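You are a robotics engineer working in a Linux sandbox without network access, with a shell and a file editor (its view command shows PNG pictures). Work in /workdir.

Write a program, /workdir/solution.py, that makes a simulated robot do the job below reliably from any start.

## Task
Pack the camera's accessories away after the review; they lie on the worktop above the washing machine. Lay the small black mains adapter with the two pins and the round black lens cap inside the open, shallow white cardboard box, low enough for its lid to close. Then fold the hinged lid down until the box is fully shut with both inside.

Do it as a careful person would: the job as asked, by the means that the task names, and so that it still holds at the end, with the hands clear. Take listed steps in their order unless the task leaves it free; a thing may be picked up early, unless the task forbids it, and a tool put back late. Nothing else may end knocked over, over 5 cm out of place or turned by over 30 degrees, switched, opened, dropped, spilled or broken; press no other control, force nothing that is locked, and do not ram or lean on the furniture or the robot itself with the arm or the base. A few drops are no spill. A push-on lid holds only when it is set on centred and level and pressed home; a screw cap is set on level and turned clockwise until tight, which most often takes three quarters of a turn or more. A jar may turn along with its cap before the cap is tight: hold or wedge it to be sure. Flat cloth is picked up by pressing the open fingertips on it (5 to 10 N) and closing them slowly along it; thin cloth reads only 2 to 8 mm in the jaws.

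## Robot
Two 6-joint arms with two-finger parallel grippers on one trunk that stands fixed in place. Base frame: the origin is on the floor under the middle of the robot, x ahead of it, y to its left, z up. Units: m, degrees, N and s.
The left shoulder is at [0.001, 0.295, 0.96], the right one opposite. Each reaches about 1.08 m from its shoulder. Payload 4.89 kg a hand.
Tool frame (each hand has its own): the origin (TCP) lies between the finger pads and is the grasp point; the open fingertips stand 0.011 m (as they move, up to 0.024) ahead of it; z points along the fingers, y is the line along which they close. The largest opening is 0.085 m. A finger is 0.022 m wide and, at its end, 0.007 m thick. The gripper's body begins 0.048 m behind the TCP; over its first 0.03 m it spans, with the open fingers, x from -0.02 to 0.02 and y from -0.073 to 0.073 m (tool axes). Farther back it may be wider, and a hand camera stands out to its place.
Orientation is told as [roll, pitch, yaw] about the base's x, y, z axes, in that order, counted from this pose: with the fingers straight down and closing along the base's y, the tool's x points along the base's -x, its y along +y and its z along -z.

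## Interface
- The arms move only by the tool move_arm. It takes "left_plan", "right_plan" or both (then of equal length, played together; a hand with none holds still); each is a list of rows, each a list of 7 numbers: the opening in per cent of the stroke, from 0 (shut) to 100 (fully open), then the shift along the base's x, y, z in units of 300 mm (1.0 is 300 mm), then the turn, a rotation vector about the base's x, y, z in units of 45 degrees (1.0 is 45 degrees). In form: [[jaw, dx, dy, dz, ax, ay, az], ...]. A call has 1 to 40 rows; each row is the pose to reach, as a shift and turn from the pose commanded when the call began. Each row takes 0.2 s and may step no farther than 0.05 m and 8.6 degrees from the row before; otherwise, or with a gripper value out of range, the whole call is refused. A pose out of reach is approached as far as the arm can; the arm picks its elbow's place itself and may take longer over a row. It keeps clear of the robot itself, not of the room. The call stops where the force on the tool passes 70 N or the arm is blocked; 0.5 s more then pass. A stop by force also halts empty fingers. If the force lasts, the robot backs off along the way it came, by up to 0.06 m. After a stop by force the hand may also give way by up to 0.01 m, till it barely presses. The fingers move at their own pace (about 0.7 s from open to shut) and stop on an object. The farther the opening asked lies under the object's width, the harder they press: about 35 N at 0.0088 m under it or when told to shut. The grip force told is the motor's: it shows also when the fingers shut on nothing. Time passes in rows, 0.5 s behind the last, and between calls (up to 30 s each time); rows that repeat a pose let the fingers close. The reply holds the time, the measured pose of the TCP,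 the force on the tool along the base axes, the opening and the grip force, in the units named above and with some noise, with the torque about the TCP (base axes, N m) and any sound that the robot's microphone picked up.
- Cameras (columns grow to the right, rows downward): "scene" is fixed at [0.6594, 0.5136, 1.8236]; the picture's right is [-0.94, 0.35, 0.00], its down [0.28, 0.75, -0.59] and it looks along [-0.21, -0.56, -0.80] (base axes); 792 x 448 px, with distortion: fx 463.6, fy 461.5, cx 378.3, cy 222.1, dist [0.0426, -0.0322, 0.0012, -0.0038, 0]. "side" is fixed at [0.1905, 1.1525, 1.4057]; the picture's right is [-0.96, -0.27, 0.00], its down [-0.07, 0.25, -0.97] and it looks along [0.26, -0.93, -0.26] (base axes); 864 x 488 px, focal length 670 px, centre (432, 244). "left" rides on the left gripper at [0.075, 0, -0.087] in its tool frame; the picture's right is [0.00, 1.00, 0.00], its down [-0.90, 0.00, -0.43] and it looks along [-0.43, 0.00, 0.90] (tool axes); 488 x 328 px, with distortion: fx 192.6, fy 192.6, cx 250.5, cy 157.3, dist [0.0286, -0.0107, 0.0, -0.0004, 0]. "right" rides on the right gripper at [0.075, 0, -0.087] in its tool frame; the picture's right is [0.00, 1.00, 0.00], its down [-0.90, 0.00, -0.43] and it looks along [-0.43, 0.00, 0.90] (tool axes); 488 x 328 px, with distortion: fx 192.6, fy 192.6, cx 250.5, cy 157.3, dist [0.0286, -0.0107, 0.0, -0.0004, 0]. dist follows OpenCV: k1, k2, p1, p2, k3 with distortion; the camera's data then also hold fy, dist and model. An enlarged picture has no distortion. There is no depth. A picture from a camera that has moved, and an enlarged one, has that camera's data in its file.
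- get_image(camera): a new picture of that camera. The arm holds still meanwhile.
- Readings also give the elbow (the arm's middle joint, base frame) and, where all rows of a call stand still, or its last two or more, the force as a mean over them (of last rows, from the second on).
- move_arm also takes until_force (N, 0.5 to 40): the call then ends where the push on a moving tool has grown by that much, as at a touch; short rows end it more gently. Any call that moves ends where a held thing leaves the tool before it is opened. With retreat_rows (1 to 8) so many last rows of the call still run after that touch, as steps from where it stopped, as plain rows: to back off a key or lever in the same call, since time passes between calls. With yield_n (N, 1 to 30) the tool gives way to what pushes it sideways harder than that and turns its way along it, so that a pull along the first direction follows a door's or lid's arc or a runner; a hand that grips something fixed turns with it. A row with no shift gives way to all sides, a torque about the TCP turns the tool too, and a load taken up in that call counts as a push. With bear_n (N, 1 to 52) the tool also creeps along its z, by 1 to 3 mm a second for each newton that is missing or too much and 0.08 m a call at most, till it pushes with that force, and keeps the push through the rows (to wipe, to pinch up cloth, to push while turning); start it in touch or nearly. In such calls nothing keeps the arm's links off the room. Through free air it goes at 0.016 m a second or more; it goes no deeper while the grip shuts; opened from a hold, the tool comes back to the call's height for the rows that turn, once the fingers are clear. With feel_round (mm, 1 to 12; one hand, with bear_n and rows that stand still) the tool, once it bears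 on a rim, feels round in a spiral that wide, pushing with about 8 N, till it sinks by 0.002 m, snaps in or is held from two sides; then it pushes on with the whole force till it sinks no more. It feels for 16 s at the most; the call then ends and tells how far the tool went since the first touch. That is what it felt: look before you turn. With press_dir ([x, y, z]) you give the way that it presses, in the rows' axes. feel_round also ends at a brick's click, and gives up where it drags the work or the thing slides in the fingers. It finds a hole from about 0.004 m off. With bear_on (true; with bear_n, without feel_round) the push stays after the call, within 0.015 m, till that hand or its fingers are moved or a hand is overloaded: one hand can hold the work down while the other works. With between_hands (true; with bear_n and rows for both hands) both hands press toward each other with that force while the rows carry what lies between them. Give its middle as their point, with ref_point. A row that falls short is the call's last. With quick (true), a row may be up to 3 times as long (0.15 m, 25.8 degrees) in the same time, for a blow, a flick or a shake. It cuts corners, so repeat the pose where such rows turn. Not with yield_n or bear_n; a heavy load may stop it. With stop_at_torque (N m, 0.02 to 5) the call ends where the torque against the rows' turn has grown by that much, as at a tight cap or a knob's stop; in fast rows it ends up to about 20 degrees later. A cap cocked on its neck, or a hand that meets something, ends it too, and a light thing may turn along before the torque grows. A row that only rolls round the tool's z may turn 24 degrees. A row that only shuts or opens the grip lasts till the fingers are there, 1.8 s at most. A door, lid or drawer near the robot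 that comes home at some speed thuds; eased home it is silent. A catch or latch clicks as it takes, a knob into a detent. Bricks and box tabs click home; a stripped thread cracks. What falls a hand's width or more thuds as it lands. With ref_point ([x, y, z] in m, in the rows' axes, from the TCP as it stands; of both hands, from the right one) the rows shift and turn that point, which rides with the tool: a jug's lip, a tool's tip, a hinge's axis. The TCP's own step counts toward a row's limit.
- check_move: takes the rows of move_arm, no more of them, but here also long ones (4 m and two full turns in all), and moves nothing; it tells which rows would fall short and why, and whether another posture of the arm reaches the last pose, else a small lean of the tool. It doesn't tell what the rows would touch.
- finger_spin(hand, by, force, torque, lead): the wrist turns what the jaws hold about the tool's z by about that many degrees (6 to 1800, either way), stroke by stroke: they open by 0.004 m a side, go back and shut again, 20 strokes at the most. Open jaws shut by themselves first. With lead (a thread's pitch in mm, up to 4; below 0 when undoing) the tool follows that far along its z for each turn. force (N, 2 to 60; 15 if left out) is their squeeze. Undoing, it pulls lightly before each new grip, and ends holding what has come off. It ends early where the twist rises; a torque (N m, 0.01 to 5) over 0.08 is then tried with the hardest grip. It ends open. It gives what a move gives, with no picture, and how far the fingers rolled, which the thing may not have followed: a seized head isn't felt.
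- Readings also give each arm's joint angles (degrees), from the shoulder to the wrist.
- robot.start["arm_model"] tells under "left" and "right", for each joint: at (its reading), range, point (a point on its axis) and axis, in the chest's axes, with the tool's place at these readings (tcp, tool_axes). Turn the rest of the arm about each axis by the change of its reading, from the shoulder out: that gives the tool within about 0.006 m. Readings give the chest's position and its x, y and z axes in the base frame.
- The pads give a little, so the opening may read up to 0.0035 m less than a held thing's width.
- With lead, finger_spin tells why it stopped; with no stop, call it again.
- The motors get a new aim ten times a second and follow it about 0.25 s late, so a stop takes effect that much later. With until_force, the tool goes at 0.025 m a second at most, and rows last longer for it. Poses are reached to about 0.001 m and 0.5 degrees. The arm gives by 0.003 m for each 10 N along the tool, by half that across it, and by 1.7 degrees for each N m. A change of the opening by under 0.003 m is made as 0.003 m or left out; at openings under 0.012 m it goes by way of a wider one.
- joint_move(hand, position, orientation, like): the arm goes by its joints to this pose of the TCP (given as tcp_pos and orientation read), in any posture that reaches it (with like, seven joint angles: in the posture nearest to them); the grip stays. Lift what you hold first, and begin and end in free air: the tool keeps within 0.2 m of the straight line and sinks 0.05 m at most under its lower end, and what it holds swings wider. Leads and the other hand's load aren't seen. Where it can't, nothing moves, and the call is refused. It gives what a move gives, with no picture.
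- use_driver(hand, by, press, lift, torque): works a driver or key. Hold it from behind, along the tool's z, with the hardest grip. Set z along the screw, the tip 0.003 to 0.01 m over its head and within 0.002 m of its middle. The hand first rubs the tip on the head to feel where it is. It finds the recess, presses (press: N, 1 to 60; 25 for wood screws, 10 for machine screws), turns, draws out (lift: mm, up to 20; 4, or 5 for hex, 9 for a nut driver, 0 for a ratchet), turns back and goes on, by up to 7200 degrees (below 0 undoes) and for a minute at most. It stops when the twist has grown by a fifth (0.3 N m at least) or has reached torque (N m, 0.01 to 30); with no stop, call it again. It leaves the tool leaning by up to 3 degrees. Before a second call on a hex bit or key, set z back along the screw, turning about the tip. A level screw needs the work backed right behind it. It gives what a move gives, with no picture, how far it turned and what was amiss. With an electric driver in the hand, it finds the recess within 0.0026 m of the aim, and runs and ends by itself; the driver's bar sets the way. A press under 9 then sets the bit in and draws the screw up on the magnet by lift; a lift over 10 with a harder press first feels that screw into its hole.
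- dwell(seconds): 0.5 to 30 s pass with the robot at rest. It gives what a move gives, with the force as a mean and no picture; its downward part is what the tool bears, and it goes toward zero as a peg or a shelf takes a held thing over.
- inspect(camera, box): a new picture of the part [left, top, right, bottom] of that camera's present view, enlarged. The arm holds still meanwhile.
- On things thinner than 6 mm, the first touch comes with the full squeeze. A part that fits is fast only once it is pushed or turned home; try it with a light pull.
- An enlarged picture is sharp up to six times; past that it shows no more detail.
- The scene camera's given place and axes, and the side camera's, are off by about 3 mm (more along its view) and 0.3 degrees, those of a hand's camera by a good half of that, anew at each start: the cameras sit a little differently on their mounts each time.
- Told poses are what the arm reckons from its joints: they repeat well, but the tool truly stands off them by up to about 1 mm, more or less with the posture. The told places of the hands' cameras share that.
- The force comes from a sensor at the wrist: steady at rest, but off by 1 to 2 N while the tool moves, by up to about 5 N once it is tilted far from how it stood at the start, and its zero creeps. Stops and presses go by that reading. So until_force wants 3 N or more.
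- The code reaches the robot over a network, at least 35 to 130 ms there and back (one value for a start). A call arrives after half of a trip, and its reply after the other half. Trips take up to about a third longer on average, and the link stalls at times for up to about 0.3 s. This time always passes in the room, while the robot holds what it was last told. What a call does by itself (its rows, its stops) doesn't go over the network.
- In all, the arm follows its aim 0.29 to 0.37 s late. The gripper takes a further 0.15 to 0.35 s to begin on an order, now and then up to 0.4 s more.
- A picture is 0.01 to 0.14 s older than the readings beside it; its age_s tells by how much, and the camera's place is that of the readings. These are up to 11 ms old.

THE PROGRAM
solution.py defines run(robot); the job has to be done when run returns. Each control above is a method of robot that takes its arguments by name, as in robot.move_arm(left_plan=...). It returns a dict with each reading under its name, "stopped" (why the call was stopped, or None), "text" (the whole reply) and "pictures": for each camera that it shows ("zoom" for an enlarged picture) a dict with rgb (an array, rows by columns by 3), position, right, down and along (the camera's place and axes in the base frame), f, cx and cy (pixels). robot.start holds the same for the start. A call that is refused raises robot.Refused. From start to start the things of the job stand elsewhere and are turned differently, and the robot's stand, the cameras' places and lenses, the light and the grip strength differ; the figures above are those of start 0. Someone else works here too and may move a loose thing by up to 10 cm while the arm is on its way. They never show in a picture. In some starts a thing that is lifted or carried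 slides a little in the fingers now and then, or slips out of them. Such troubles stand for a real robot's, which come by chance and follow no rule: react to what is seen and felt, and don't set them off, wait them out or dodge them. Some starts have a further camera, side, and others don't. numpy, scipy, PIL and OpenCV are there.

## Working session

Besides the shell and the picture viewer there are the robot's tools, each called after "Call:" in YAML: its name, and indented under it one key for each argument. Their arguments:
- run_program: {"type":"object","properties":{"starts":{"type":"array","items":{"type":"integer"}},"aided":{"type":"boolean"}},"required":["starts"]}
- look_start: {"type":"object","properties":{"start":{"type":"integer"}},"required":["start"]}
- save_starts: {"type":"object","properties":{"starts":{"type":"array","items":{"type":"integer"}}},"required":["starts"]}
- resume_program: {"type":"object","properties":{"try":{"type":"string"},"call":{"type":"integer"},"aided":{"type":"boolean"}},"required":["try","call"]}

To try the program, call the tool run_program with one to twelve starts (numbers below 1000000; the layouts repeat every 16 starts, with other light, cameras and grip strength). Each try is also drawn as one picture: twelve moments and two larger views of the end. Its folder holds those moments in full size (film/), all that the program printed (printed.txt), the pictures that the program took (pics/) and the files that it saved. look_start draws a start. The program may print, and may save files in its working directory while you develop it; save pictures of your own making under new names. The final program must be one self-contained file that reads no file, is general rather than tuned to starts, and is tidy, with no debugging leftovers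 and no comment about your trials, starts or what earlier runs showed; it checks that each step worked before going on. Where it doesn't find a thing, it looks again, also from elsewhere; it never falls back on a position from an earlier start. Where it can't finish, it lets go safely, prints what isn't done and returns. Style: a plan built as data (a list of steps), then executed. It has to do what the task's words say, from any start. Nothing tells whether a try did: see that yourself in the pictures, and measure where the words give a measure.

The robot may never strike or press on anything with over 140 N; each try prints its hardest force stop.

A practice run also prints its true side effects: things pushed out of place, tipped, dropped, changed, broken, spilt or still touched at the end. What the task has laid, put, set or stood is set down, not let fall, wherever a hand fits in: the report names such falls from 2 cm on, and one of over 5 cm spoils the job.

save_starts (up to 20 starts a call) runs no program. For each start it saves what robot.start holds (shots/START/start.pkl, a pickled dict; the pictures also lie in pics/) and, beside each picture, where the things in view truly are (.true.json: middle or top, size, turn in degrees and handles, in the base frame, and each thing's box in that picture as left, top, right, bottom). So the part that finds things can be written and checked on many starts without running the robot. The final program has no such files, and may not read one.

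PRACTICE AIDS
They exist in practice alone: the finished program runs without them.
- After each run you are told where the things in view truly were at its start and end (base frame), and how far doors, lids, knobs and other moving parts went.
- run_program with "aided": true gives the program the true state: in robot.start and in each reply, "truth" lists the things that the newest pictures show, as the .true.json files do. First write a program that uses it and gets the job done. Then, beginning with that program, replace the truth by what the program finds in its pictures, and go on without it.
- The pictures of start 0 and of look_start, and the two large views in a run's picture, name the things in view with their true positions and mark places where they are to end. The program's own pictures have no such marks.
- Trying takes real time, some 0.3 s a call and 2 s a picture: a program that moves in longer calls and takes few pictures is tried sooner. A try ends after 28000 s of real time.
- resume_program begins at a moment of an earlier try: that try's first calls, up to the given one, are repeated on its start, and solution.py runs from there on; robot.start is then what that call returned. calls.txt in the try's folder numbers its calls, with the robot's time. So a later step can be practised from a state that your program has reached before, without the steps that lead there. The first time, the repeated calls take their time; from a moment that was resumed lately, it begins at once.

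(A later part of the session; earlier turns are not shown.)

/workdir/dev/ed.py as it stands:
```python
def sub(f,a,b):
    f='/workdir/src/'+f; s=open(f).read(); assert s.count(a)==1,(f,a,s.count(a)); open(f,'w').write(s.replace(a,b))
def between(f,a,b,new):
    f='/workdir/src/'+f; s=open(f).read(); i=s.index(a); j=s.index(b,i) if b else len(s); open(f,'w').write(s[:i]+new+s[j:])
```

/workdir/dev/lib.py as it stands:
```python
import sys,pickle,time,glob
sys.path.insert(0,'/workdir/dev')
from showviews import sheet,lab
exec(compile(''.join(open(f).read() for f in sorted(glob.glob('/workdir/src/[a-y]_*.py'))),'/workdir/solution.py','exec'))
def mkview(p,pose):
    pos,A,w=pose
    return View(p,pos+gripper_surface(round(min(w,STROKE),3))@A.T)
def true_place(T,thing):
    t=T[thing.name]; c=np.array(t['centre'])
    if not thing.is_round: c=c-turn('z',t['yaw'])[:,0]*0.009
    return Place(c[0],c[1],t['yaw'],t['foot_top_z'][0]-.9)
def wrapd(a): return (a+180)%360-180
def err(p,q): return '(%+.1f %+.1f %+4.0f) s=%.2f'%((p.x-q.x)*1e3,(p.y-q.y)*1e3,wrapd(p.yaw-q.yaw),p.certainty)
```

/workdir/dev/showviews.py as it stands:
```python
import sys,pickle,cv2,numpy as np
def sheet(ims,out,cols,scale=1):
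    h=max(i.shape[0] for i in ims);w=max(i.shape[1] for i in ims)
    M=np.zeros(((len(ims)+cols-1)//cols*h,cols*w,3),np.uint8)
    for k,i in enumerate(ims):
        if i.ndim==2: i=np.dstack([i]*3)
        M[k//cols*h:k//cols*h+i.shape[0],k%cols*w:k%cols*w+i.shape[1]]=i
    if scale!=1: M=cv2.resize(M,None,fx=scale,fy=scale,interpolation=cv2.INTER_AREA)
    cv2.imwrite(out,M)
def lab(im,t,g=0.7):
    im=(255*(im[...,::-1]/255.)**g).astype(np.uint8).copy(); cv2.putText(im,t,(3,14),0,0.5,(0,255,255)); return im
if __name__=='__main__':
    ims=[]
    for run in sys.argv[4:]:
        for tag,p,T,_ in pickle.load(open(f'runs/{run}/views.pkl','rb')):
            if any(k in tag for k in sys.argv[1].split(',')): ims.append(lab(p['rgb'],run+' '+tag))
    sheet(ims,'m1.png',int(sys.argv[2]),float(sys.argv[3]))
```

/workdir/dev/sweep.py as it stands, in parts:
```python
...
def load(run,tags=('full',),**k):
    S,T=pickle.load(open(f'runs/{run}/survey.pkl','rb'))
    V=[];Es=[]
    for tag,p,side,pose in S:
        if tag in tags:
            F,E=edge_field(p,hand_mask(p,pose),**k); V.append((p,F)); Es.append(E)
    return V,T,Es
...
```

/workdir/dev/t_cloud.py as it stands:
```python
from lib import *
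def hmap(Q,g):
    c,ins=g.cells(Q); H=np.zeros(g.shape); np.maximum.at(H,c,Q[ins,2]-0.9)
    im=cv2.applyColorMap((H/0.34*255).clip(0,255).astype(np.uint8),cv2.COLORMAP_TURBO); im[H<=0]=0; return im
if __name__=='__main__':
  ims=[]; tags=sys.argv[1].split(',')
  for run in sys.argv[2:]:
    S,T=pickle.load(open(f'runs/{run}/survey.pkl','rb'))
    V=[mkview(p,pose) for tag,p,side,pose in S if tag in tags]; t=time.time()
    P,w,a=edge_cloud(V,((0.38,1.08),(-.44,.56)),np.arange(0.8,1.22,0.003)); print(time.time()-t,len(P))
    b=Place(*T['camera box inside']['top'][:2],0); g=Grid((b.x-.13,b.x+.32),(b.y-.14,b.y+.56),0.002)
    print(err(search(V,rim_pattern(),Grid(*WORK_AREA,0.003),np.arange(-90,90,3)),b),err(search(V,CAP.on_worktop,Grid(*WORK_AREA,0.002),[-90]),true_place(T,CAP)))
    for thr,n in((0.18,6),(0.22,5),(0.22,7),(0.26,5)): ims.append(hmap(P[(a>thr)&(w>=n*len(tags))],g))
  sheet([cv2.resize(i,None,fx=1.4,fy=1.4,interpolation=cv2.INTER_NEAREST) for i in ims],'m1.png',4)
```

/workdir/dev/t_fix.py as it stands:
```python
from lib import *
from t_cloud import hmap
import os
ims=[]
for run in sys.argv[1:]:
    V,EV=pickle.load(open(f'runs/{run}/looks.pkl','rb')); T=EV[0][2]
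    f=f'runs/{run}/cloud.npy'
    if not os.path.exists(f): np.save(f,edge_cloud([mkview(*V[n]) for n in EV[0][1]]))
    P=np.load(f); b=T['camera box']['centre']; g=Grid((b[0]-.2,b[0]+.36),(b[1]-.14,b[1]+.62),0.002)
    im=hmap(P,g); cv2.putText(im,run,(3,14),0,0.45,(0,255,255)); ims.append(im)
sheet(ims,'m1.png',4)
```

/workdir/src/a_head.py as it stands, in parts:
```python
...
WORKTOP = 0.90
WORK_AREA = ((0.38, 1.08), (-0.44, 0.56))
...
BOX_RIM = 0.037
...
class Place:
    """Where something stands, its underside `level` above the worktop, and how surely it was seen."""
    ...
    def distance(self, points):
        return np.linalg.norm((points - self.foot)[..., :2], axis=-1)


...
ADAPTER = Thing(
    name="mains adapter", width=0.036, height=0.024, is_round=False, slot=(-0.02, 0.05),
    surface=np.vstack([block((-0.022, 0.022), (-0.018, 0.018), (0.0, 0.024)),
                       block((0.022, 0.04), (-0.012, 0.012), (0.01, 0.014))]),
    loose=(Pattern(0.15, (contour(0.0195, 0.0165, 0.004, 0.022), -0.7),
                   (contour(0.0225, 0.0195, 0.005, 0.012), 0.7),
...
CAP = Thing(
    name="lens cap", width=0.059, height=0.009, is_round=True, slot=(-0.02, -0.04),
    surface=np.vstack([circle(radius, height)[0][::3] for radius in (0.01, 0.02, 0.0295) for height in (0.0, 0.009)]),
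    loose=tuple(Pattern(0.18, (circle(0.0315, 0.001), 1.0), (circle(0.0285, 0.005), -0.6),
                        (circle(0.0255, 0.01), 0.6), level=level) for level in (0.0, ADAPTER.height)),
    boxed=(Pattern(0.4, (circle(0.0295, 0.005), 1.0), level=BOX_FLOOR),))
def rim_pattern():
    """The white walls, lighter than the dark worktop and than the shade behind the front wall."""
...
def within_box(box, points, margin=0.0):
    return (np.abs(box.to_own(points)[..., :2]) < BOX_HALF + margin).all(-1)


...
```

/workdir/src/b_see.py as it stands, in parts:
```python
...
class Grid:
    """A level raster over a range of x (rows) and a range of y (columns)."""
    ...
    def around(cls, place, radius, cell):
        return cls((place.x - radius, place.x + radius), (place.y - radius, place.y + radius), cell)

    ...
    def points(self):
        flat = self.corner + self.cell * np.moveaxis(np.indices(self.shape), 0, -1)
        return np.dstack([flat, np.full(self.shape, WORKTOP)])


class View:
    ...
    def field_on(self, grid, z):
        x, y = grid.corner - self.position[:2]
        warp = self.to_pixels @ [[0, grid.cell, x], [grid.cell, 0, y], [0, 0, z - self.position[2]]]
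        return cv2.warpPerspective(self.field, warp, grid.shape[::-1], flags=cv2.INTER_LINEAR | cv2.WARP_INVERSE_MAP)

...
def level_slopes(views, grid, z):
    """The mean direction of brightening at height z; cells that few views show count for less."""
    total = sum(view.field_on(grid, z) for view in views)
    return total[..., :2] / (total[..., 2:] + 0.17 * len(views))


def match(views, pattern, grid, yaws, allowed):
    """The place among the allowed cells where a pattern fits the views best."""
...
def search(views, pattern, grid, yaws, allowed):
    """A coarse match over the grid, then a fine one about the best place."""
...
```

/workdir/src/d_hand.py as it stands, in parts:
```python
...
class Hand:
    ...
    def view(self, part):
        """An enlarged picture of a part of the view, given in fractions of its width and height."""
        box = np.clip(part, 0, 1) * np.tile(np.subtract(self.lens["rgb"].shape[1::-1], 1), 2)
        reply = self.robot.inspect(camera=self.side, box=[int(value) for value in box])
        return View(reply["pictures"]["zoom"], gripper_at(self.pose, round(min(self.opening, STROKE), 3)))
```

Call:
run_program:
  starts: [5,7,3,0,14,13,10,9]
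  aided: true

```text
start 5: the program ran to its end; ended at 112 s after 94 calls; force stops 0; side effects: none; picture: runs/018_start5/film.png
truly, at the start (base frame, m): mains adapter middle [0.579, 0.138, 0.912], turned 172.0 degrees; camera box inside top [0.6, -0.21, 0.903], turned -90.0 degrees; lens cap middle [0.72, 0.16, 0.905], turned -90.0 degrees; camera box lid middle [0.7, -0.211, 1.026], turned to 98.0 degrees (shut 0.0, open 150.0); latte mug middle [0.571, -0.007, 0.964], turned 166.0 degrees; tea mug middle [0.641, 0.048, 0.954], turned 167.0 degrees; tumbler middle [0.62, 0.225, 0.946], turned -90.0 degrees; left heat dial middle [0.812, -0.046, 1.192], turned to 0.0 degrees (shut 0.0, open 300.0); right heat dial middle [0.8, -0.262, 1.192], turned to 0.0 degrees (shut 0.0, open 300.0); fryer timer dial middle [0.806, -0.154, 1.192], turned to 0.0 degrees (shut 0.0, open 300.0); camera box middle [0.6, -0.21, 0.918], turned -90.0 degrees; guide leaflet middle [0.6, -0.155, 0.904], its own corners [[0.548, -0.123, 0.904], [0.552, -0.193, 0.904], [0.652, -0.187, 0.904], [0.648, -0.118, 0.904]], 100% lying open; soap drawer middle [0.543, 0.154, 0.791], slid to 0.0 (shut 0.0, open 0.19)
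truly, at the end (base frame, m): mains adapter middle [0.579, 0.138, 0.912], turned 172.0 degrees; camera box inside top [0.6, -0.21, 0.903], turned -90.0 degrees; lens cap middle [0.72, 0.16, 0.905], turned -90.0 degrees; camera box lid middle [0.7, -0.211, 1.026], turned to 98.0 degrees (shut 0.0, open 150.0); right heat dial middle [0.8, -0.262, 1.192], turned to 0.0 degrees (shut 0.0, open 300.0); tumbler middle [0.62, 0.225, 0.946], turned -90.0 degrees; camera box middle [0.6, -0.21, 0.918], turned -90.0 degrees; fryer timer dial middle [0.806, -0.154, 1.192], turned to 0.0 degrees (shut 0.0, open 300.0); right fryer drawer middle [0.818, -0.271, 0.996], slid to 0.0 (shut 0.0, open 0.2); guide leaflet middle [0.6, -0.155, 0.904], its own corners [[0.548, -0.123, 0.904], [0.552, -0.193, 0.904], [0.652, -0.187, 0.904], [0.648, -0.118, 0.904]], 100% lying open
truly, parts that move: camera box lid turns from 0 (shut) to 150 (open) degrees: 98 at the start, 98 to 98 on the way, 98 at the end; left heat dial turns from 0 (shut) to 300 (open) degrees: 0 at the start, 0 to 0 on the way, 0 at the end; right heat dial turns from 0 (shut) to 300 (open) degrees: 0 at the start, 0 to 0 on the way, 0 at the end; fryer timer dial turns from 0 (shut) to 300 (open) degrees: 0 at the start, 0 to 0 on the way, 0 at the end; soap drawer slides from 0 (shut) to 190 (open) mm: 0 at the start, 0 to 0 on the way, 0 at the end; left fryer drawer slides from 0 (shut) to 200 (open) mm: 0 at the start, 0 to 0 on the way, 0 at the end; right fryer drawer slides from 0 (shut) to 200 (open) mm: 0 at the start, 0 to 0 on the way, 0 at the end; small cabinet door turns from 0 (shut) to 100 (open) degrees: 0 at the start, 0 to 0 on the way, 0 at the end
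Done.

start 7: the program ran to its end; ended at 113 s after 94 calls; force stops 0; side effects: none; picture: runs/018_start7/film.png
truly, at the start (base frame, m): mains adapter middle [0.569, 0.117, 0.912], turned -103.0 degrees; camera box inside top [0.65, -0.21, 0.903], turned -90.0 degrees; lens cap middle [0.77, 0.16, 0.905], turned -90.0 degrees; camera box lid middle [0.75, -0.211, 1.026], turned to 98.0 degrees (shut 0.0, open 150.0); latte mug middle [0.621, -0.007, 0.964], turned 166.0 degrees
truly, at the end (base frame, m): mains adapter middle [0.569, 0.117, 0.912], turned -103.0 degrees; camera box inside top [0.65, -0.21, 0.903], turned -90.0 degrees; lens cap middle [0.77, 0.16, 0.905], turned -90.0 degrees; camera box lid middle [0.75, -0.211, 1.026], turned to 98.0 degrees (shut 0.0, open 150.0); right heat dial middle [0.85, -0.262, 1.192], turned to 0.0 degrees (shut 0.0, open 300.0); tumbler middle [0.67, 0.225, 0.946], turned -90.0 degrees; camera box middle [0.65, -0.21, 0.918], turned -90.0 degrees
truly, parts that move: camera box lid turns from 0 (shut) to 150 (open) degrees: 98 at the start, 98 to 98 on the way, 98 at the end; left heat dial turns from 0 (shut) to 300 (open) degrees: 0 at the start, 0 to 0 on the way, 0 at the end; fryer timer dial turns from 0 (shut) to 300 (open) degrees: 0 at the start, 0 to 0 on the way, 0 at the end; right heat dial turns from 0 (shut) to 300 (open) degrees: 0 at the start, 0 to 0 on the way, 0 at the end; left fryer drawer slides from 0 (shut) to 200 (open) mm: 0 at the start, 0 to 0 on the way, 0 at the end; right fryer drawer slides from 0 (shut) to 200 (open) mm: 0 at the start, 0 to 0 on the way, 0 at the end; program dial turns from 0 (shut) to 324 (open) degrees: 0 at the start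, 0 to 0 on the way, 0 at the end; washer power button slides from 0 (shut) to 2 (open) mm: -0 at the start, -0 to -0 on the way, -0 at the end
Done.

start 3: the program ran to its end; ended at 113 s after 94 calls; force stops 0; side effects: none; picture: runs/018_start3/film.png
truly, at the start (base frame, m): mains adapter middle [0.633, 0.147, 0.912], turned 1.0 degrees; camera box inside top [0.7, -0.16, 0.903], turned -90.0 degrees; lens cap middle [0.82, 0.21, 0.905], turned -90.0 degrees; camera box lid middle [0.8, -0.161, 1.026], turned to 98.0 degrees (shut 0.0, open 150.0)
truly, at the end (base frame, m): mains adapter middle [0.633, 0.147, 0.912], turned 1.0 degrees; camera box inside top [0.7, -0.16, 0.903], turned -90.0 degrees; lens cap middle [0.82, 0.21, 0.905], turned -90.0 degrees; camera box lid middle [0.8, -0.161, 1.026], turned to 98.0 degrees (shut 0.0, open 150.0); tumbler middle [0.72, 0.275, 0.946], turned -90.0 degrees
truly, parts that move: camera box lid turns from 0 (shut) to 150 (open) degrees: 98 at the start, 98 to 98 on the way, 98 at the end; fryer timer dial turns from 0 (shut) to 300 (open) degrees: 0 at the start, 0 to 0 on the way, 0 at the end; left heat dial turns from 0 (shut) to 300 (open) degrees: 0 at the start, 0 to 0 on the way, 0 at the end; right heat dial turns from 0 (shut) to 300 (open) degrees: 0 at the start, 0 to 0 on the way, 0 at the end; left fryer drawer slides from 0 (shut) to 200 (open) mm: 0 at the start, 0 to 0 on the way, 0 at the end; right fryer drawer slides from 0 (shut) to 200 (open) mm: 0 at the start, 0 to 0 on the way, 0 at the end; program dial turns from 0 (shut) to 324 (open) degrees: 0 at the start, 0 to 0 on the way, 0 at the end; tap spout turns from 0 (shut) to 60 (open) degrees: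 0 at the start, 0 to 0 on the way, 0 at the end
Done.

start 0: the program ran to its end; ended at 115 s after 94 calls; force stops 0; side effects: none; picture: runs/018_start0/film.png
truly, at the start (base frame, m): mains adapter middle [0.518, 0.28, 0.912], turned 84.0 degrees; camera box inside top [0.6, -0.21, 0.903], turned -90.0 degrees; lens cap middle [0.72, 0.16, 0.905], turned -90.0 degrees; camera box lid middle [0.7, -0.21, 1.026], turned to 98.0 degrees (shut 0.0, open 150.0); right heat dial middle [0.801, -0.262, 1.192], turned to 0.0 degrees (shut 0.0, open 300.0); latte mug middle [0.571, -0.007, 0.964], turned 166.0 degrees; fryer timer dial middle [0.806, -0.154, 1.192], turned to 0.0 degrees (shut 0.0, open 300.0)
truly, at the end (base frame, m): mains adapter middle [0.518, 0.28, 0.912], turned 84.0 degrees; camera box inside top [0.6, -0.21, 0.903], turned -90.0 degrees; lens cap middle [0.72, 0.16, 0.905], turned -90.0 degrees; camera box lid middle [0.7, -0.21, 1.026], turned to 98.0 degrees (shut 0.0, open 150.0); right heat dial middle [0.801, -0.262, 1.192], turned to 0.0 degrees (shut 0.0, open 300.0); tumbler middle [0.62, 0.225, 0.946], turned -90.0 degrees; camera box middle [0.6, -0.21, 0.918], turned -90.0 degrees; fryer timer dial middle [0.806, -0.154, 1.192], turned to 0.0 degrees (shut 0.0, open 300.0); right fryer drawer middle [0.818, -0.271, 0.996], slid to 0.0 (shut 0.0, open 0.2); guide leaflet middle [0.6, -0.155, 0.904], its own corners [[0.548, -0.123, 0.904], [0.552, -0.193, 0.904], [0.652, -0.187, 0.904], [0.648, -0.117, 0.904]], 100% lying open
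truly, parts that move: camera box lid turns from 0 (shut) to 150 (open) degrees: 98 at the start, 98 to 98 on the way, 98 at the end; right heat dial turns from 0 (shut) to 300 (open) degrees: 0 at the start, 0 to 0 on the way, 0 at the end; fryer timer dial turns from 0 (shut) to 300 (open) degrees: 0 at the start, 0 to 0 on the way, 0 at the end; left heat dial turns from 0 (shut) to 300 (open) degrees: 0 at the start, 0 to 0 on the way, 0 at the end; left fryer drawer slides from 0 (shut) to 200 (open) mm: 0 at the start, 0 to 0 on the way, 0 at the end; right fryer drawer slides from 0 (shut) to 200 (open) mm: 0 at the start, 0 to 0 on the way, 0 at the end; small cabinet door turns from 0 (shut) to 100 (open) degrees: 0 at the start, 0 to 0 on the way, 0 at the end; tap spout turns from 0 (shut) to 60 (open) degrees: 0 at the start, 0 to 0 on the way, 0 at the end
Done.

start 14: the program ran to its end; ended at 114 s after 94 calls; force stops 0; side effects: none; picture: runs/018_start14/film.png
truly, at the start (base frame, m): mains adapter middle [0.577, 0.152, 0.912], turned 129.0 degrees; camera box inside top [0.65, -0.16, 0.903], turned -90.0 degrees; lens cap middle [0.77, 0.21, 0.905], turned -90.0 degrees; camera box lid middle [0.75, -0.16, 1.026], turned to 98.0 degrees (shut 0.0, open 150.0)
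truly, at the end (base frame, m): mains adapter middle [0.577, 0.152, 0.912], turned 129.0 degrees; camera box inside top [0.65, -0.16, 0.903], turned -90.0 degrees; lens cap middle [0.77, 0.21, 0.905], turned -90.0 degrees; camera box lid middle [0.75, -0.16, 1.026], turned to 98.0 degrees (shut 0.0, open 150.0); tumbler middle [0.67, 0.275, 0.946], turned -90.0 degrees; right heat dial middle [0.851, -0.212, 1.192], turned to 0.0 degrees (shut 0.0, open 300.0)
truly, parts that move: camera box lid turns from 0 (shut) to 150 (open) degrees: 98 at the start, 98 to 98 on the way, 98 at the end; fryer timer dial turns from 0 (shut) to 300 (open) degrees: 0 at the start, 0 to 0 on the way, 0 at the end; left heat dial turns from 0 (shut) to 300 (open) degrees: 0 at the start, 0 to 0 on the way, 0 at the end; right heat dial turns from 0 (shut) to 300 (open) degrees: 0 at the start, 0 to 0 on the way, 0 at the end; left fryer drawer slides from 0 (shut) to 200 (open) mm: 0 at the start, 0 to 0 on the way, 0 at the end; right fryer drawer slides from 0 (shut) to 200 (open) mm: 0 at the start, 0 to 0 on the way, 0 at the end; program dial turns from 0 (shut) to 324 (open) degrees: 0 at the start, 0 to 0 on the way, 0 at the end; tap spout turns from 0 (shut) to 60 (open) degrees: 0 at the start, 0 to 0 on the way, 0 at the end
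Done.

start 13: the program ran to its end; ended at 119 s after 94 calls; force stops 0; side effects: none; picture: runs/018_start13/film.png
truly, at the start (base frame, m): mains adapter middle [0.779, 0.313, 0.912], turned 157.0 degrees; camera box inside top [0.65, -0.16, 0.903], turned -90.0 degrees; lens cap middle [0.77, 0.21, 0.905], turned -90.0 degrees; camera box lid middle [0.75, -0.161, 1.026], turned to 98.0 degrees (shut 0.0, open 150.0); camera box middle [0.65, -0.16, 0.918], turned -90.0 degrees; latte mug middle [0.621, 0.043, 0.964], turned 166.0 degrees; guide leaflet middle [0.65, -0.105, 0.904], its own corners [[0.598, -0.073, 0.904], [0.602, -0.143, 0.904], [0.702, -0.137, 0.904], [0.698, -0.068, 0.904]], 100% lying open; right heat dial middle [0.85, -0.212, 1.192], turned to 0.0 degrees (shut 0.0, open 300.0); fryer timer dial middle [0.856, -0.104, 1.192], turned to 0.0 degrees (shut 0.0, open 300.0)
truly, at the end (base frame, m): mains adapter middle [0.779, 0.313, 0.912], turned 157.0 degrees; camera box inside top [0.65, -0.16, 0.903], turned -90.0 degrees; lens cap middle [0.77, 0.21, 0.905], turned -90.0 degrees; camera box lid middle [0.75, -0.161, 1.026], turned to 98.0 degrees (shut 0.0, open 150.0); tumbler middle [0.67, 0.275, 0.946], turned -90.0 degrees; right heat dial middle [0.85, -0.212, 1.192], turned to 0.0 degrees (shut 0.0, open 300.0)
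truly, parts that move: camera box lid turns from 0 (shut) to 150 (open) degrees: 98 at the start, 98 to 98 on the way, 98 at the end; right heat dial turns from 0 (shut) to 300 (open) degrees: 0 at the start, 0 to 0 on the way, 0 at the end; fryer timer dial turns from 0 (shut) to 300 (open) degrees: 0 at the start, 0 to 0 on the way, 0 at the end; left heat dial turns from 0 (shut) to 300 (open) degrees: 0 at the start, 0 to 0 on the way, 0 at the end; left fryer drawer slides from 0 (shut) to 200 (open) mm: 0 at the start, 0 to 0 on the way, 0 at the end; right fryer drawer slides from 0 (shut) to 200 (open) mm: 0 at the start, 0 to 0 on the way, 0 at the end; program dial turns from 0 (shut) to 324 (open) degrees: 0 at the start, 0 to 0 on the way, 0 at the end; tap spout turns from 0 (shut) to 60 (open) degrees: 0 at the start, 0 to 0 on the way, 0 at the end
Done.

start 10: the program ran to its end; ended at 116 s after 94 calls; force stops 0; side effects: none; picture: runs/018_start10/film.png
truly, at the start (base frame, m): mains adapter middle [0.565, 0.27, 0.912], turned -91.0 degrees; camera box inside top [0.65, -0.21, 0.903], turned -90.0 degrees; lens cap middle [0.77, 0.16, 0.905], turned -90.0 degrees; camera box lid middle [0.75, -0.211, 1.026], turned to 98.0 degrees (shut 0.0, open 150.0); latte mug middle [0.621, -0.007, 0.964], turned 166.0 degrees; camera box middle [0.65, -0.21, 0.918], turned -90.0 degrees; guide leaflet middle [0.65, -0.155, 0.904], its own corners [[0.598, -0.123, 0.904], [0.602, -0.193, 0.904], [0.702, -0.187, 0.904], [0.698, -0.118, 0.904]], 100% lying open; right heat dial middle [0.85, -0.262, 1.192], turned to 0.0 degrees (shut 0.0, open 300.0); fryer timer dial middle [0.856, -0.154, 1.192], turned to 0.0 degrees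 (shut 0.0, open 300.0)
truly, at the end (base frame, m): mains adapter middle [0.565, 0.27, 0.912], turned -91.0 degrees; camera box inside top [0.65, -0.21, 0.903], turned -90.0 degrees; lens cap middle [0.77, 0.16, 0.905], turned -90.0 degrees; camera box lid middle [0.75, -0.211, 1.026], turned to 98.0 degrees (shut 0.0, open 150.0); right heat dial middle [0.85, -0.262, 1.192], turned to 0.0 degrees (shut 0.0, open 300.0); tumbler middle [0.67, 0.225, 0.946], turned -90.0 degrees; camera box middle [0.65, -0.21, 0.918], turned -90.0 degrees
truly, parts that move: camera box lid turns from 0 (shut) to 150 (open) degrees: 98 at the start, 98 to 98 on the way, 98 at the end; right heat dial turns from 0 (shut) to 300 (open) degrees: 0 at the start, 0 to 0 on the way, 0 at the end; fryer timer dial turns from 0 (shut) to 300 (open) degrees: 0 at the start, 0 to 0 on the way, 0 at the end; left heat dial turns from 0 (shut) to 300 (open) degrees: 0 at the start, 0 to 0 on the way, 0 at the end; left fryer drawer slides from 0 (shut) to 200 (open) mm: 0 at the start, 0 to 0 on the way, 0 at the end; right fryer drawer slides from 0 (shut) to 200 (open) mm: 0 at the start, 0 to 0 on the way, 0 at the end; tap spout turns from 0 (shut) to 60 (open) degrees: 0 at the start, 0 to 0 on the way, 0 at the end; soap drawer slides from 0 (shut) to 190 (open) mm: 0 at the start, 0 to 0 on the way, 0 at the end
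Done.

start 9: the program ran to its end; ended at 110 s after 94 calls; force stops 0; side effects: none; picture: runs/018_start9/film.png
truly, at the start (base frame, m): mains adapter middle [0.56, 0.18, 0.912], turned -90.0 degrees; camera box inside top [0.6, -0.16, 0.903], turned -90.0 degrees; lens cap middle [0.72, 0.21, 0.905], turned -90.0 degrees; camera box lid middle [0.7, -0.16, 1.026], turned to 98.0 degrees (shut 0.0, open 150.0); tumbler middle [0.62, 0.275, 0.946], turned -90.0 degrees; latte mug middle [0.571, 0.043, 0.964], turned 166.0 degrees; tea mug middle [0.641, 0.098, 0.954], turned 167.0 degrees; left heat dial middle [0.812, 0.004, 1.192], turned to 0.0 degrees (shut 0.0, open 300.0); bottle cap middle [0.9, 0.128, 1.122], turned -70.0 degrees; soap drawer middle [0.542, 0.204, 0.791], slid to 0.0 (shut 0.0, open 0.19); fryer timer dial middle [0.806, -0.104, 1.192], turned to 0.0 degrees (shut 0.0, open 300.0)
truly, at the end (base frame, m): mains adapter middle [0.56, 0.18, 0.912], turned -90.0 degrees; camera box inside top [0.6, -0.16, 0.903], turned -90.0 degrees; lens cap middle [0.72, 0.21, 0.905], turned -90.0 degrees; camera box lid middle [0.7, -0.16, 1.026], turned to 98.0 degrees (shut 0.0, open 150.0); tumbler middle [0.62, 0.275, 0.946], turned -90.0 degrees; right heat dial middle [0.801, -0.212, 1.192], turned to 0.0 degrees (shut 0.0, open 300.0); camera box middle [0.6, -0.16, 0.918], turned -90.0 degrees
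truly, parts that move: camera box lid turns from 0 (shut) to 150 (open) degrees: 98 at the start, 98 to 98 on the way, 98 at the end; left heat dial turns from 0 (shut) to 300 (open) degrees: 0 at the start, 0 to 0 on the way, 0 at the end; soap drawer slides from 0 (shut) to 190 (open) mm: 0 at the start, 0 to 0 on the way, 0 at the end; fryer timer dial turns from 0 (shut) to 300 (open) degrees: 0 at the start, 0 to 0 on the way, 0 at the end; right heat dial turns from 0 (shut) to 300 (open) degrees: 0 at the start, 0 to 0 on the way, 0 at the end; left fryer drawer slides from 0 (shut) to 200 (open) mm: 0 at the start, 0 to 0 on the way, 0 at the end; right fryer drawer slides from 0 (shut) to 200 (open) mm: 0 at the start, 0 to 0 on the way, 0 at the end; tap spout turns from 0 (shut) to 60 (open) degrees: 0 at the start, 0 to 0 on the way, 0 at the end
Done.
```

```bash
cd /workdir; for r in runs/018_*; do echo == $r; grep -v '^[0-9]*   [lr] ' $r/log.txt | cut -c1-130; done; time python dev/t_fix.py $(ls runs | grep 018_)
```

```text
== runs/018_start0
62 BOX (0.6004 -0.2056 0 L0.000 c1.11) 97.25 [0.6, -0.21, 0.918] -90.0 98.0
62 SEE lens cap 36 (0.7203 0.1609 0 L0.000 c1.33) err +0.3 +0.9 yaw +0 L0.000 tilt 0
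62 SEE mains adapter 36 (0.5167 0.2721 83 L0.000 c1.45) err -0.4 +1.0 yaw -1 L0.000 tilt 0
97 SEE lens cap 3 (0.7201 0.1607 0 L0.000 c1.91) err +0.1 +0.7 yaw +0 L0.000 tilt 0
103 SEE mains adapter 3 (0.5164 0.2730 83 L0.000 c1.62) err -0.6 +2.0 yaw -1 L0.000 tilt 0
110 BOX (0.6001 -0.2045 0 L0.000 c1.74) 97.0 [0.6, -0.21, 0.918] -90.0 98.0
== runs/018_start10
61 BOX (0.6491 -0.2069 -0 L0.000 c2.00) 98.25 [0.65, -0.21, 0.918] -90.0 98.0
61 SEE lens cap 36 (0.7703 0.1583 0 L0.000 c1.34) err +0.3 -1.7 yaw +0 L0.000 tilt 0
61 SEE mains adapter 36 (0.5655 0.2788 267 L0.000 c1.73) err +0.3 -0.2 yaw -2 L0.000 tilt 0
97 SEE lens cap 3 (0.7709 0.1581 0 L0.000 c1.94) err +0.9 -1.9 yaw +0 L0.000 tilt 0
102 SEE mains adapter 3 (0.5666 0.2776 267 L0.000 c2.19) err +1.5 -1.4 yaw -2 L0.000 tilt 0
112 BOX (0.6495 -0.2085 -0 L0.000 c2.30) 98.25 [0.65, -0.21, 0.918] -90.0 98.0
== runs/018_start13
63 BOX (0.6478 -0.1596 -0 L0.000 c2.02) 98.0 [0.65, -0.16, 0.918] -90.0 98.0
63 SEE lens cap 36 (0.7670 0.2076 0 L0.000 c1.36) err -3.0 -2.4 yaw +0 L0.000 tilt 0
63 SEE mains adapter 36 (0.7828 0.3067 157 L0.000 c1.78) err -4.5 -2.8 yaw -0 L0.000 tilt 0
98 SEE lens cap 3 (0.7676 0.2067 0 L0.000 c1.62) err -2.4 -3.3 yaw +0 L0.000 tilt 0
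103 SEE mains adapter 3 (0.7846 0.3077 158 L0.000 c1.44) err -2.7 -1.8 yaw +1 L0.000 tilt 0
114 BOX (0.6489 -0.1606 -0 L0.000 c2.47) 98.0 [0.65, -0.16, 0.918] -90.0 98.0
== runs/018_start14
58 BOX (0.6477 -0.1576 -0 L0.000 c1.66) 97.5 [0.65, -0.16, 0.918] -90.0 98.0
58 SEE lens cap 36 (0.7696 0.2110 0 L0.000 c1.32) err -0.4 +1.0 yaw +0 L0.000 tilt 0
58 SEE mains adapter 36 (0.5808 0.1461 128 L0.000 c1.49) err -1.9 +1.1 yaw -1 L0.000 tilt 0
93 SEE lens cap 3 (0.7702 0.2108 0 L0.000 c1.74) err +0.2 +0.8 yaw +0 L0.000 tilt 0
98 SEE mains adapter 3 (0.5818 0.1456 128 L0.000 c1.78) err -0.9 +0.6 yaw -1 L0.000 tilt 0
108 BOX (0.6481 -0.1559 0 L0.000 c1.89) 97.5 [0.65, -0.16, 0.918] -90.0 98.0
== runs/018_start3
57 BOX (0.6978 -0.1590 -0 L0.000 c2.44) 98.25 [0.7, -0.16, 0.918] -90.0 98.0
57 SEE lens cap 36 (0.8176 0.2083 0 L0.000 c1.42) err -2.4 -1.7 yaw +0 L0.000 tilt 0
57 SEE mains adapter 36 (0.6201 0.1454 2 L0.000 c1.48) err -3.9 -1.5 yaw +1 L0.000 tilt 0
92 SEE lens cap 3 (0.8189 0.2074 0 L0.000 c2.00) err -1.1 -2.6 yaw +0 L0.000 tilt 0
98 SEE mains adapter 3 (0.6211 0.1442 2 L0.000 c2.12) err -2.9 -2.6 yaw +1 L0.000 tilt 0
107 BOX (0.6982 -0.1593 -0 L0.000 c2.78) 98.5 [0.7, -0.16, 0.918] -90.0 98.0
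== runs/018_start5
59 BOX (0.5957 -0.2043 0 L0.000 c1.50) 98.0 [0.6, -0.21, 0.918] -90.0 98.0
59 SEE lens cap 36 (0.7190 0.1589 0 L0.000 c1.18) err -1.0 -1.1 yaw +0 L0.000 tilt 0
59 SEE mains adapter 36 (0.5848 0.1367 173 L0.000 c1.33) err -3.2 -0.1 yaw +1 L0.000 tilt 0
95 SEE lens cap 3 (0.7196 0.1595 0 L0.000 c1.60) err -0.4 -0.5 yaw +0 L0.000 tilt 0
100 SEE mains adapter 3 (0.5865 0.1368 173 L0.000 c1.68) err -1.4 +0.1 yaw +1 L0.000 tilt 0
107 BOX (0.5968 -0.2072 -0 L0.000 c2.09) 97.75 [0.6, -0.21, 0.918] -90.0 98.0
== runs/018_start7
59 BOX (0.6517 -0.2103 0 L0.000 c1.59) 98.25 [0.65, -0.21, 0.918] -90.0 98.0
59 SEE lens cap 36 (0.7649 0.1609 0 L0.000 c1.25) err -5.1 +0.9 yaw +0 L0.000 tilt 0
59 SEE mains adapter 36 (0.5661 0.1281 256 L0.000 c1.03) err -5.0 +2.3 yaw -1 L0.000 tilt 0
94 SEE lens cap 3 (0.7662 0.1615 0 L0.000 c1.94) err -3.8 +1.5 yaw +0 L0.000 tilt 0
100 SEE mains adapter 3 (0.5678 0.1276 256 L0.000 c1.89) err -3.2 +1.8 yaw -1 L0.000 tilt 0
108 BOX (0.6528 -0.2112 -0 L0.000 c1.89) 97.5 [0.65, -0.21, 0.918] -90.0 98.0
== runs/018_start9
56 BOX (0.5957 -0.1583 -0 L0.000 c1.45) 98.0 [0.6, -0.16, 0.918] -90.0 98.0
56 SEE lens cap 36 (0.7216 0.2090 0 L0.000 c1.25) err +1.6 -1.0 yaw +0 L0.000 tilt 0
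56 SEE mains adapter 36 (0.5594 0.1888 272 L0.000 c1.21) err -0.6 -0.2 yaw +2 L0.000 tilt 0
91 SEE lens cap 3 (0.7214 0.2088 0 L0.000 c1.99) err +1.4 -1.2 yaw +0 L0.000 tilt 0
97 SEE mains adapter 3 (0.5597 0.1883 272 L0.000 c1.51) err -0.3 -0.7 yaw +2 L0.000 tilt 0
105 BOX (0.5961 -0.1599 -0 L0.000 c2.17) 98.0 [0.6, -0.16, 0.918] -90.0 98.0
real	2m53.980s
user	3m33.761s
sys	0m19.295s
```

View /workdir/m1.png

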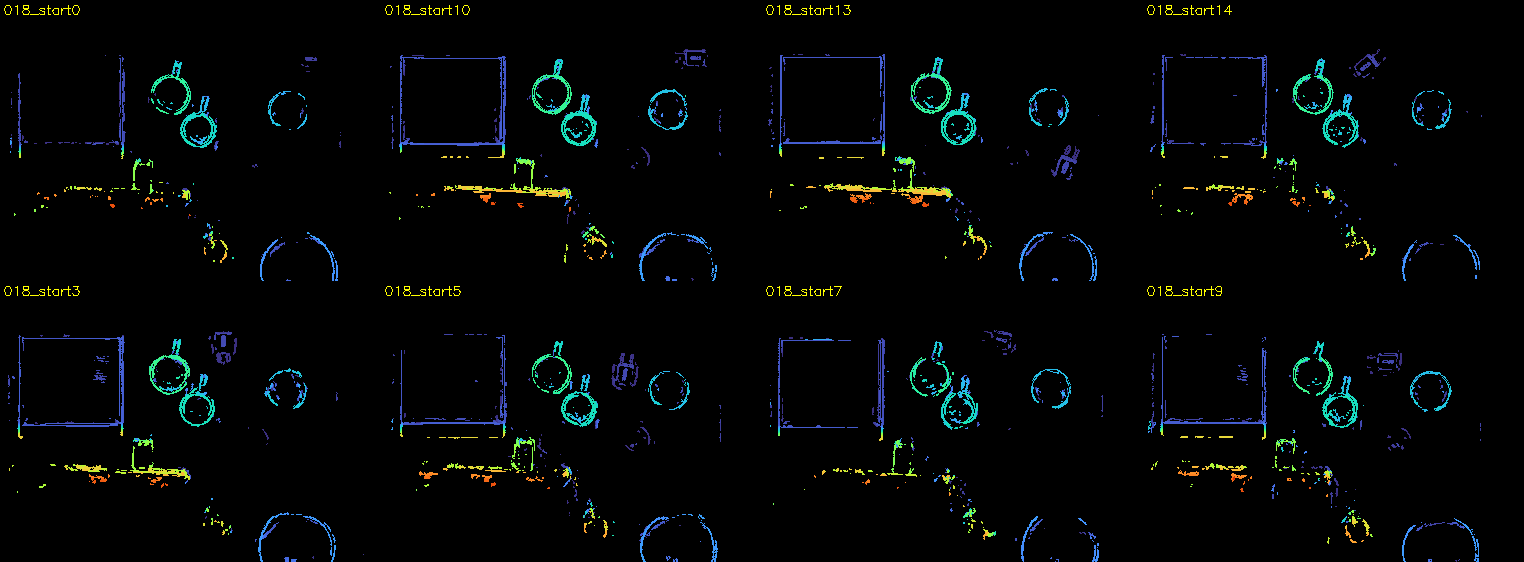

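```bash
cd /workdir && cat > dev/t_sep.py <<'EOF'
from lib import *
import lib,os
REG=float(os.environ.get('REG',3))
def level_slopes(views, grid, z):
    total = sum(view.field_on(grid, z) for view in views)
    return total[..., :2] / (total[..., 2:] + min(0.17 * len(views),REG))
lib.level_slopes=level_slopes
for run in sys.argv[1:]:
    V,EV=pickle.load(open(f'runs/{run}/looks.pkl','rb')); T=EV[0][2]
    W=[mkview(*V[n]) for n in EV[0][1]]; g=Grid(*WORK_AREA,0.002); F=g.points()
    b=Place(*T['camera box inside']['top'][:2],0); out=run[4:]
    p=match(W,rim_pattern(),g,np.arange(-44,45,2),b.distance(F)<.02); q=match(W,rim_pattern(),g,np.arange(-44,45,2),b.distance(F)>.02)
    out+=' box %.2f/%.2f(%.2f %.2f)'%(p.certainty,q.certainty,q.x-b.x,q.y-b.y)
    for th in (CAP,ADAPTER):
        t=true_place(T,th); yaws=[0.] if th.is_round else np.arange(0,360,8)
        p=search(W,th.loose[0],g,yaws,t.distance(F)<.01)
        ok=(t.distance(F)>.03)&~within_box(b,F,.01)
        if th is ADAPTER: ok&=true_place(T,CAP).distance(F)>.03
        q=max((search(W,pat,g,yaws,ok) for pat in th.loose),key=lambda p:p.certainty)
        r=search(W,th.boxed[0],g,yaws,within_box(b,F,-.01))
        out+=' | %s %.2f/%.2f(%.2f %.2f) boxed %.2f'%(th.name[:1],p.certainty,q.certainty,q.x-b.x+.6,q.y-b.y-.21,r.certainty)
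    print(out,flush=True)
EOF
(REG=3 python dev/t_sep.py $(ls runs | grep 018_) > /tmp/a.txt &  REG=6 python dev/t_sep.py $(ls runs | grep 018_) > /tmp/b.txt; wait); cat /tmp/a.txt; echo; cat /tmp/b.txt
```

```text
start0 box 1.34/0.96(-0.05 0.00) | l 1.48/0.77(0.88 0.25) boxed 0.50 | m 1.81/0.99(0.52 0.33) boxed 1.05
start10 box 2.31/1.30(-0.00 0.04) | l 1.49/0.80(0.87 0.25) boxed 0.46 | m 2.05/1.16(0.51 0.22) boxed 0.73
start13 box 2.35/1.29(-0.00 0.03) | l 1.53/0.76(0.75 0.25) boxed 0.58 | m 2.03/0.98(0.68 0.28) boxed 0.88
start14 box 1.80/1.16(-0.00 0.03) | l 1.48/0.75(0.54 0.09) boxed 0.61 | m 1.73/0.84(0.90 0.21) boxed 0.86
start3 box 2.64/1.49(-0.05 0.00) | l 1.61/0.80(0.91 0.21) boxed 0.61 | m 1.71/0.88(0.89 0.25) boxed 0.81
start5 box 1.72/1.20(-0.05 0.01) | l 1.31/0.72(0.59 0.13) boxed 0.54 | m 1.54/0.78(0.90 0.21) boxed 1.04
start7 box 1.66/1.00(0.00 0.03) | l 1.39/0.75(0.53 0.12) boxed 0.51 | m 1.20/0.75(0.90 0.21) boxed 0.85
start9 box 1.54/1.22(-0.05 0.00) | l 1.41/0.82(0.90 0.21) boxed 0.50 | m 1.41/0.77(0.90 0.21) boxed 0.74

start0 box 1.10/0.77(0.11 0.63) | l 1.33/0.66(0.88 0.25) boxed 0.41 | m 1.46/0.71(0.90 0.22) boxed 0.85
start10 box 1.97/1.11(-0.00 0.04) | l 1.34/0.69(0.87 0.25) boxed 0.38 | m 1.74/0.99(0.51 0.22) boxed 0.60
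start13 box 2.02/1.11(0.04 0.00) | l 1.37/0.67(0.75 0.25) boxed 0.51 | m 1.79/0.87(0.68 0.28) boxed 0.79
start14 box 1.55/1.00(-0.00 0.04) | l 1.32/0.65(0.54 0.09) boxed 0.54 | m 1.50/0.71(0.90 0.21) boxed 0.78
start3 box 2.29/1.28(-0.05 0.00) | l 1.43/0.74(0.53 0.10) boxed 0.54 | m 1.49/0.74(0.89 0.25) boxed 0.73
start5 box 1.41/0.96(-0.05 0.01) | l 1.18/0.63(0.59 0.13) boxed 0.44 | m 1.34/0.68(0.90 0.21) boxed 0.84
start7 box 1.41/0.85(0.00 0.03) | l 1.25/0.66(0.53 0.12) boxed 0.43 | m 1.03/0.64(0.90 0.21) boxed 0.71
start9 box 1.28/0.99(-0.05 0.00) | l 1.26/0.70(0.90 0.21) boxed 0.43 | m 1.22/0.66(0.90 0.21) boxed 0.68
```

```bash
cd /workdir && PYTHONPATH=dev python - <<'EOF'
from ed import *
sub('b_see.py','return total[..., :2] / (total[..., 2:] + 0.17 * len(views))','return total[..., :2] / (total[..., 2:] + min(0.17 * len(views), 3))')
EOF
cat > dev/t_rim.py <<'EOF'
from lib import *
ims=[]
def col(s):
    h=(np.degrees(np.arctan2(s[...,1],s[...,0]))%360/2).astype(np.uint8); v=(np.hypot(s[...,0],s[...,1])*400).clip(0,255).astype(np.uint8)
    return cv2.cvtColor(np.dstack([h,np.full_like(h,255),v]),cv2.COLOR_HSV2BGR)
prof=[]
for run in sys.argv[1:]:
    V,EV=pickle.load(open(f'runs/{run}/looks.pkl','rb')); T=EV[0][2]
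    b=Place(*T['camera box inside']['top'][:2],0); g=Grid.around(b,0.135,0.001)
    for e in (EV[0],EV[-1]):
        W=[mkview(*V[n]) for n in e[1]]
        s=level_slopes(W,g,WORKTOP+BOX_RIM); ims.append(col(s))
        py=s[135-60:135+60,:,1].mean(0); px=s[:,135-70:135+70,0].mean(1)
        f=lambda p,c:' '.join('%3d'%(100*v) for v in p[135+c-8:135+c+9])
        print(run[4:],len(W),'y-',f(py,-102),'\n          y+',f(py,102),'\n          x-',f(px,-88),'\n          x+',f(px,88))
    ims.append(cv2.resize(V[EV[-1][1][1]][0]['rgb'][...,::-1],(404,271)))
sheet(ims,'m1.png',3)
EOF
python dev/t_rim.py 018_start0 018_start5 018_start9 018_start7
```

```text
start0 36 y- -24 -23 -22 -18  -9   2  11  15  21  30  37  33  25  21  21  19  14 
          y+  12   6   5   6   3  -3  -6  -3  -1  -3 -12 -21 -26 -25 -21 -20 -22 
          x-   8   7   8  14  22  15  -1  -7 -10 -15 -22 -40 -41 -19  -1   5  12 
          x+  21   8  -5 -16 -18  -6   6  15  20  30  34  21   8   3   2   1   0
start0 3 y- -42 -42 -39 -34 -29 -24 -17  -6  10  31  52  66  69  53  31   9  -5 
          y+  16  16  20  31  46  53  37   2 -37 -64 -70 -51 -26  -7   0   2   3 
          x-  -3  -3  17  44  43  19   0   5  18   0 -36 -63 -57 -28  -1   6   4 
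          x+   8 -23 -51 -66 -33  15  61  64  53  27   7   2  -1   0   0  -2  -2
start5 36 y- -26 -26 -25 -23 -20 -13  -1   9  18  31  50  62  61  46  26  11   1 
          y+  13  14  12  13  18  21  23  22   9 -14 -40 -52 -49 -37 -29 -26 -26 
          x-  21  14   3   5   9  -4 -37 -61 -53 -23  -6   0   8   8   8  20  31 
          x+ -37 -43 -23  25  59  48  22  11   7   5   3   2   0   0  -2  -3  -4
start5 3 y- -44 -40 -33 -29 -25 -22 -15  -2  20  48  71  80  71  49  22   0 -14 
          y+  25  24  23  28  39  52  59  50  19 -26 -66 -82 -74 -46 -16  -1   2 
          x-  38  21  10  18  28  13 -30 -67 -75 -49 -16  -3  -6  -7  -1   8  21 
          x+ -74 -61 -11  38  74  68  45  20   5   0   0   0  -2  -3  -4  -4  -4
start9 36 y-  -4   1   1  -2   0  10  31  57  73  67  42  13  -4  -9 -10 -14 -20 
          y+  -5   0  13  31  42  30  -6 -46 -65 -63 -47 -31 -21 -18 -16 -13  -8 
          x-  12   7  13  22  18  -6 -40 -52 -34 -14  -6  -5  -4   0  13  27  32 
          x+ -37 -37   5  49  50  21  -1 -10   0  13  17  12   7   3   1   0   0
start9 3 y- -34 -28 -23 -16  -6  14  47  76  84  73  45  15  -5 -16 -21 -20 -17 
          y+  32  40  49  54  50  29 -12 -58 -82 -78 -51 -18  -2   1   2   2   2 
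          x-  27  16  24  37  28 -11 -55 -72 -54 -26  -7  -6  -9  -5   9  23  31 
          x+ -69 -55 -11  44  74  69  40  14   0  -1   0   0   0   0  -1  -1  -1
start7 36 y-   3  16  27  43  59  63  54  34  16   4  -2  -5  -6  -7  -9 -12 -13 
          y+  16  12  -1 -20 -33 -34 -23 -10  -5 -10 -22 -29 -27 -19 -10  -6  -5 
          x-  22  31  27  24  19  10   4   7   8  10   4 -15 -41 -54 -43 -23   0 
          x+  20  25  27  22   7 -15 -28 -29 -18   1  27  46  43  24   7   0  -1
start7 3 y- -18  -7  15  46  71  80  70  47  19  -1 -11 -13 -11 -11 -13 -16 -17 
          y+  56  27 -18 -58 -77 -70 -46 -19  -3   2   3   5   5   6   7   7   7 
          x- -19 -11  -4   0  18  45  49  26   0   0  13   8 -25 -57 -66 -41 -12 
          x+  38  36  30  10 -23 -60 -77 -45  13  56  78  53  28   9   1   0  -1
```

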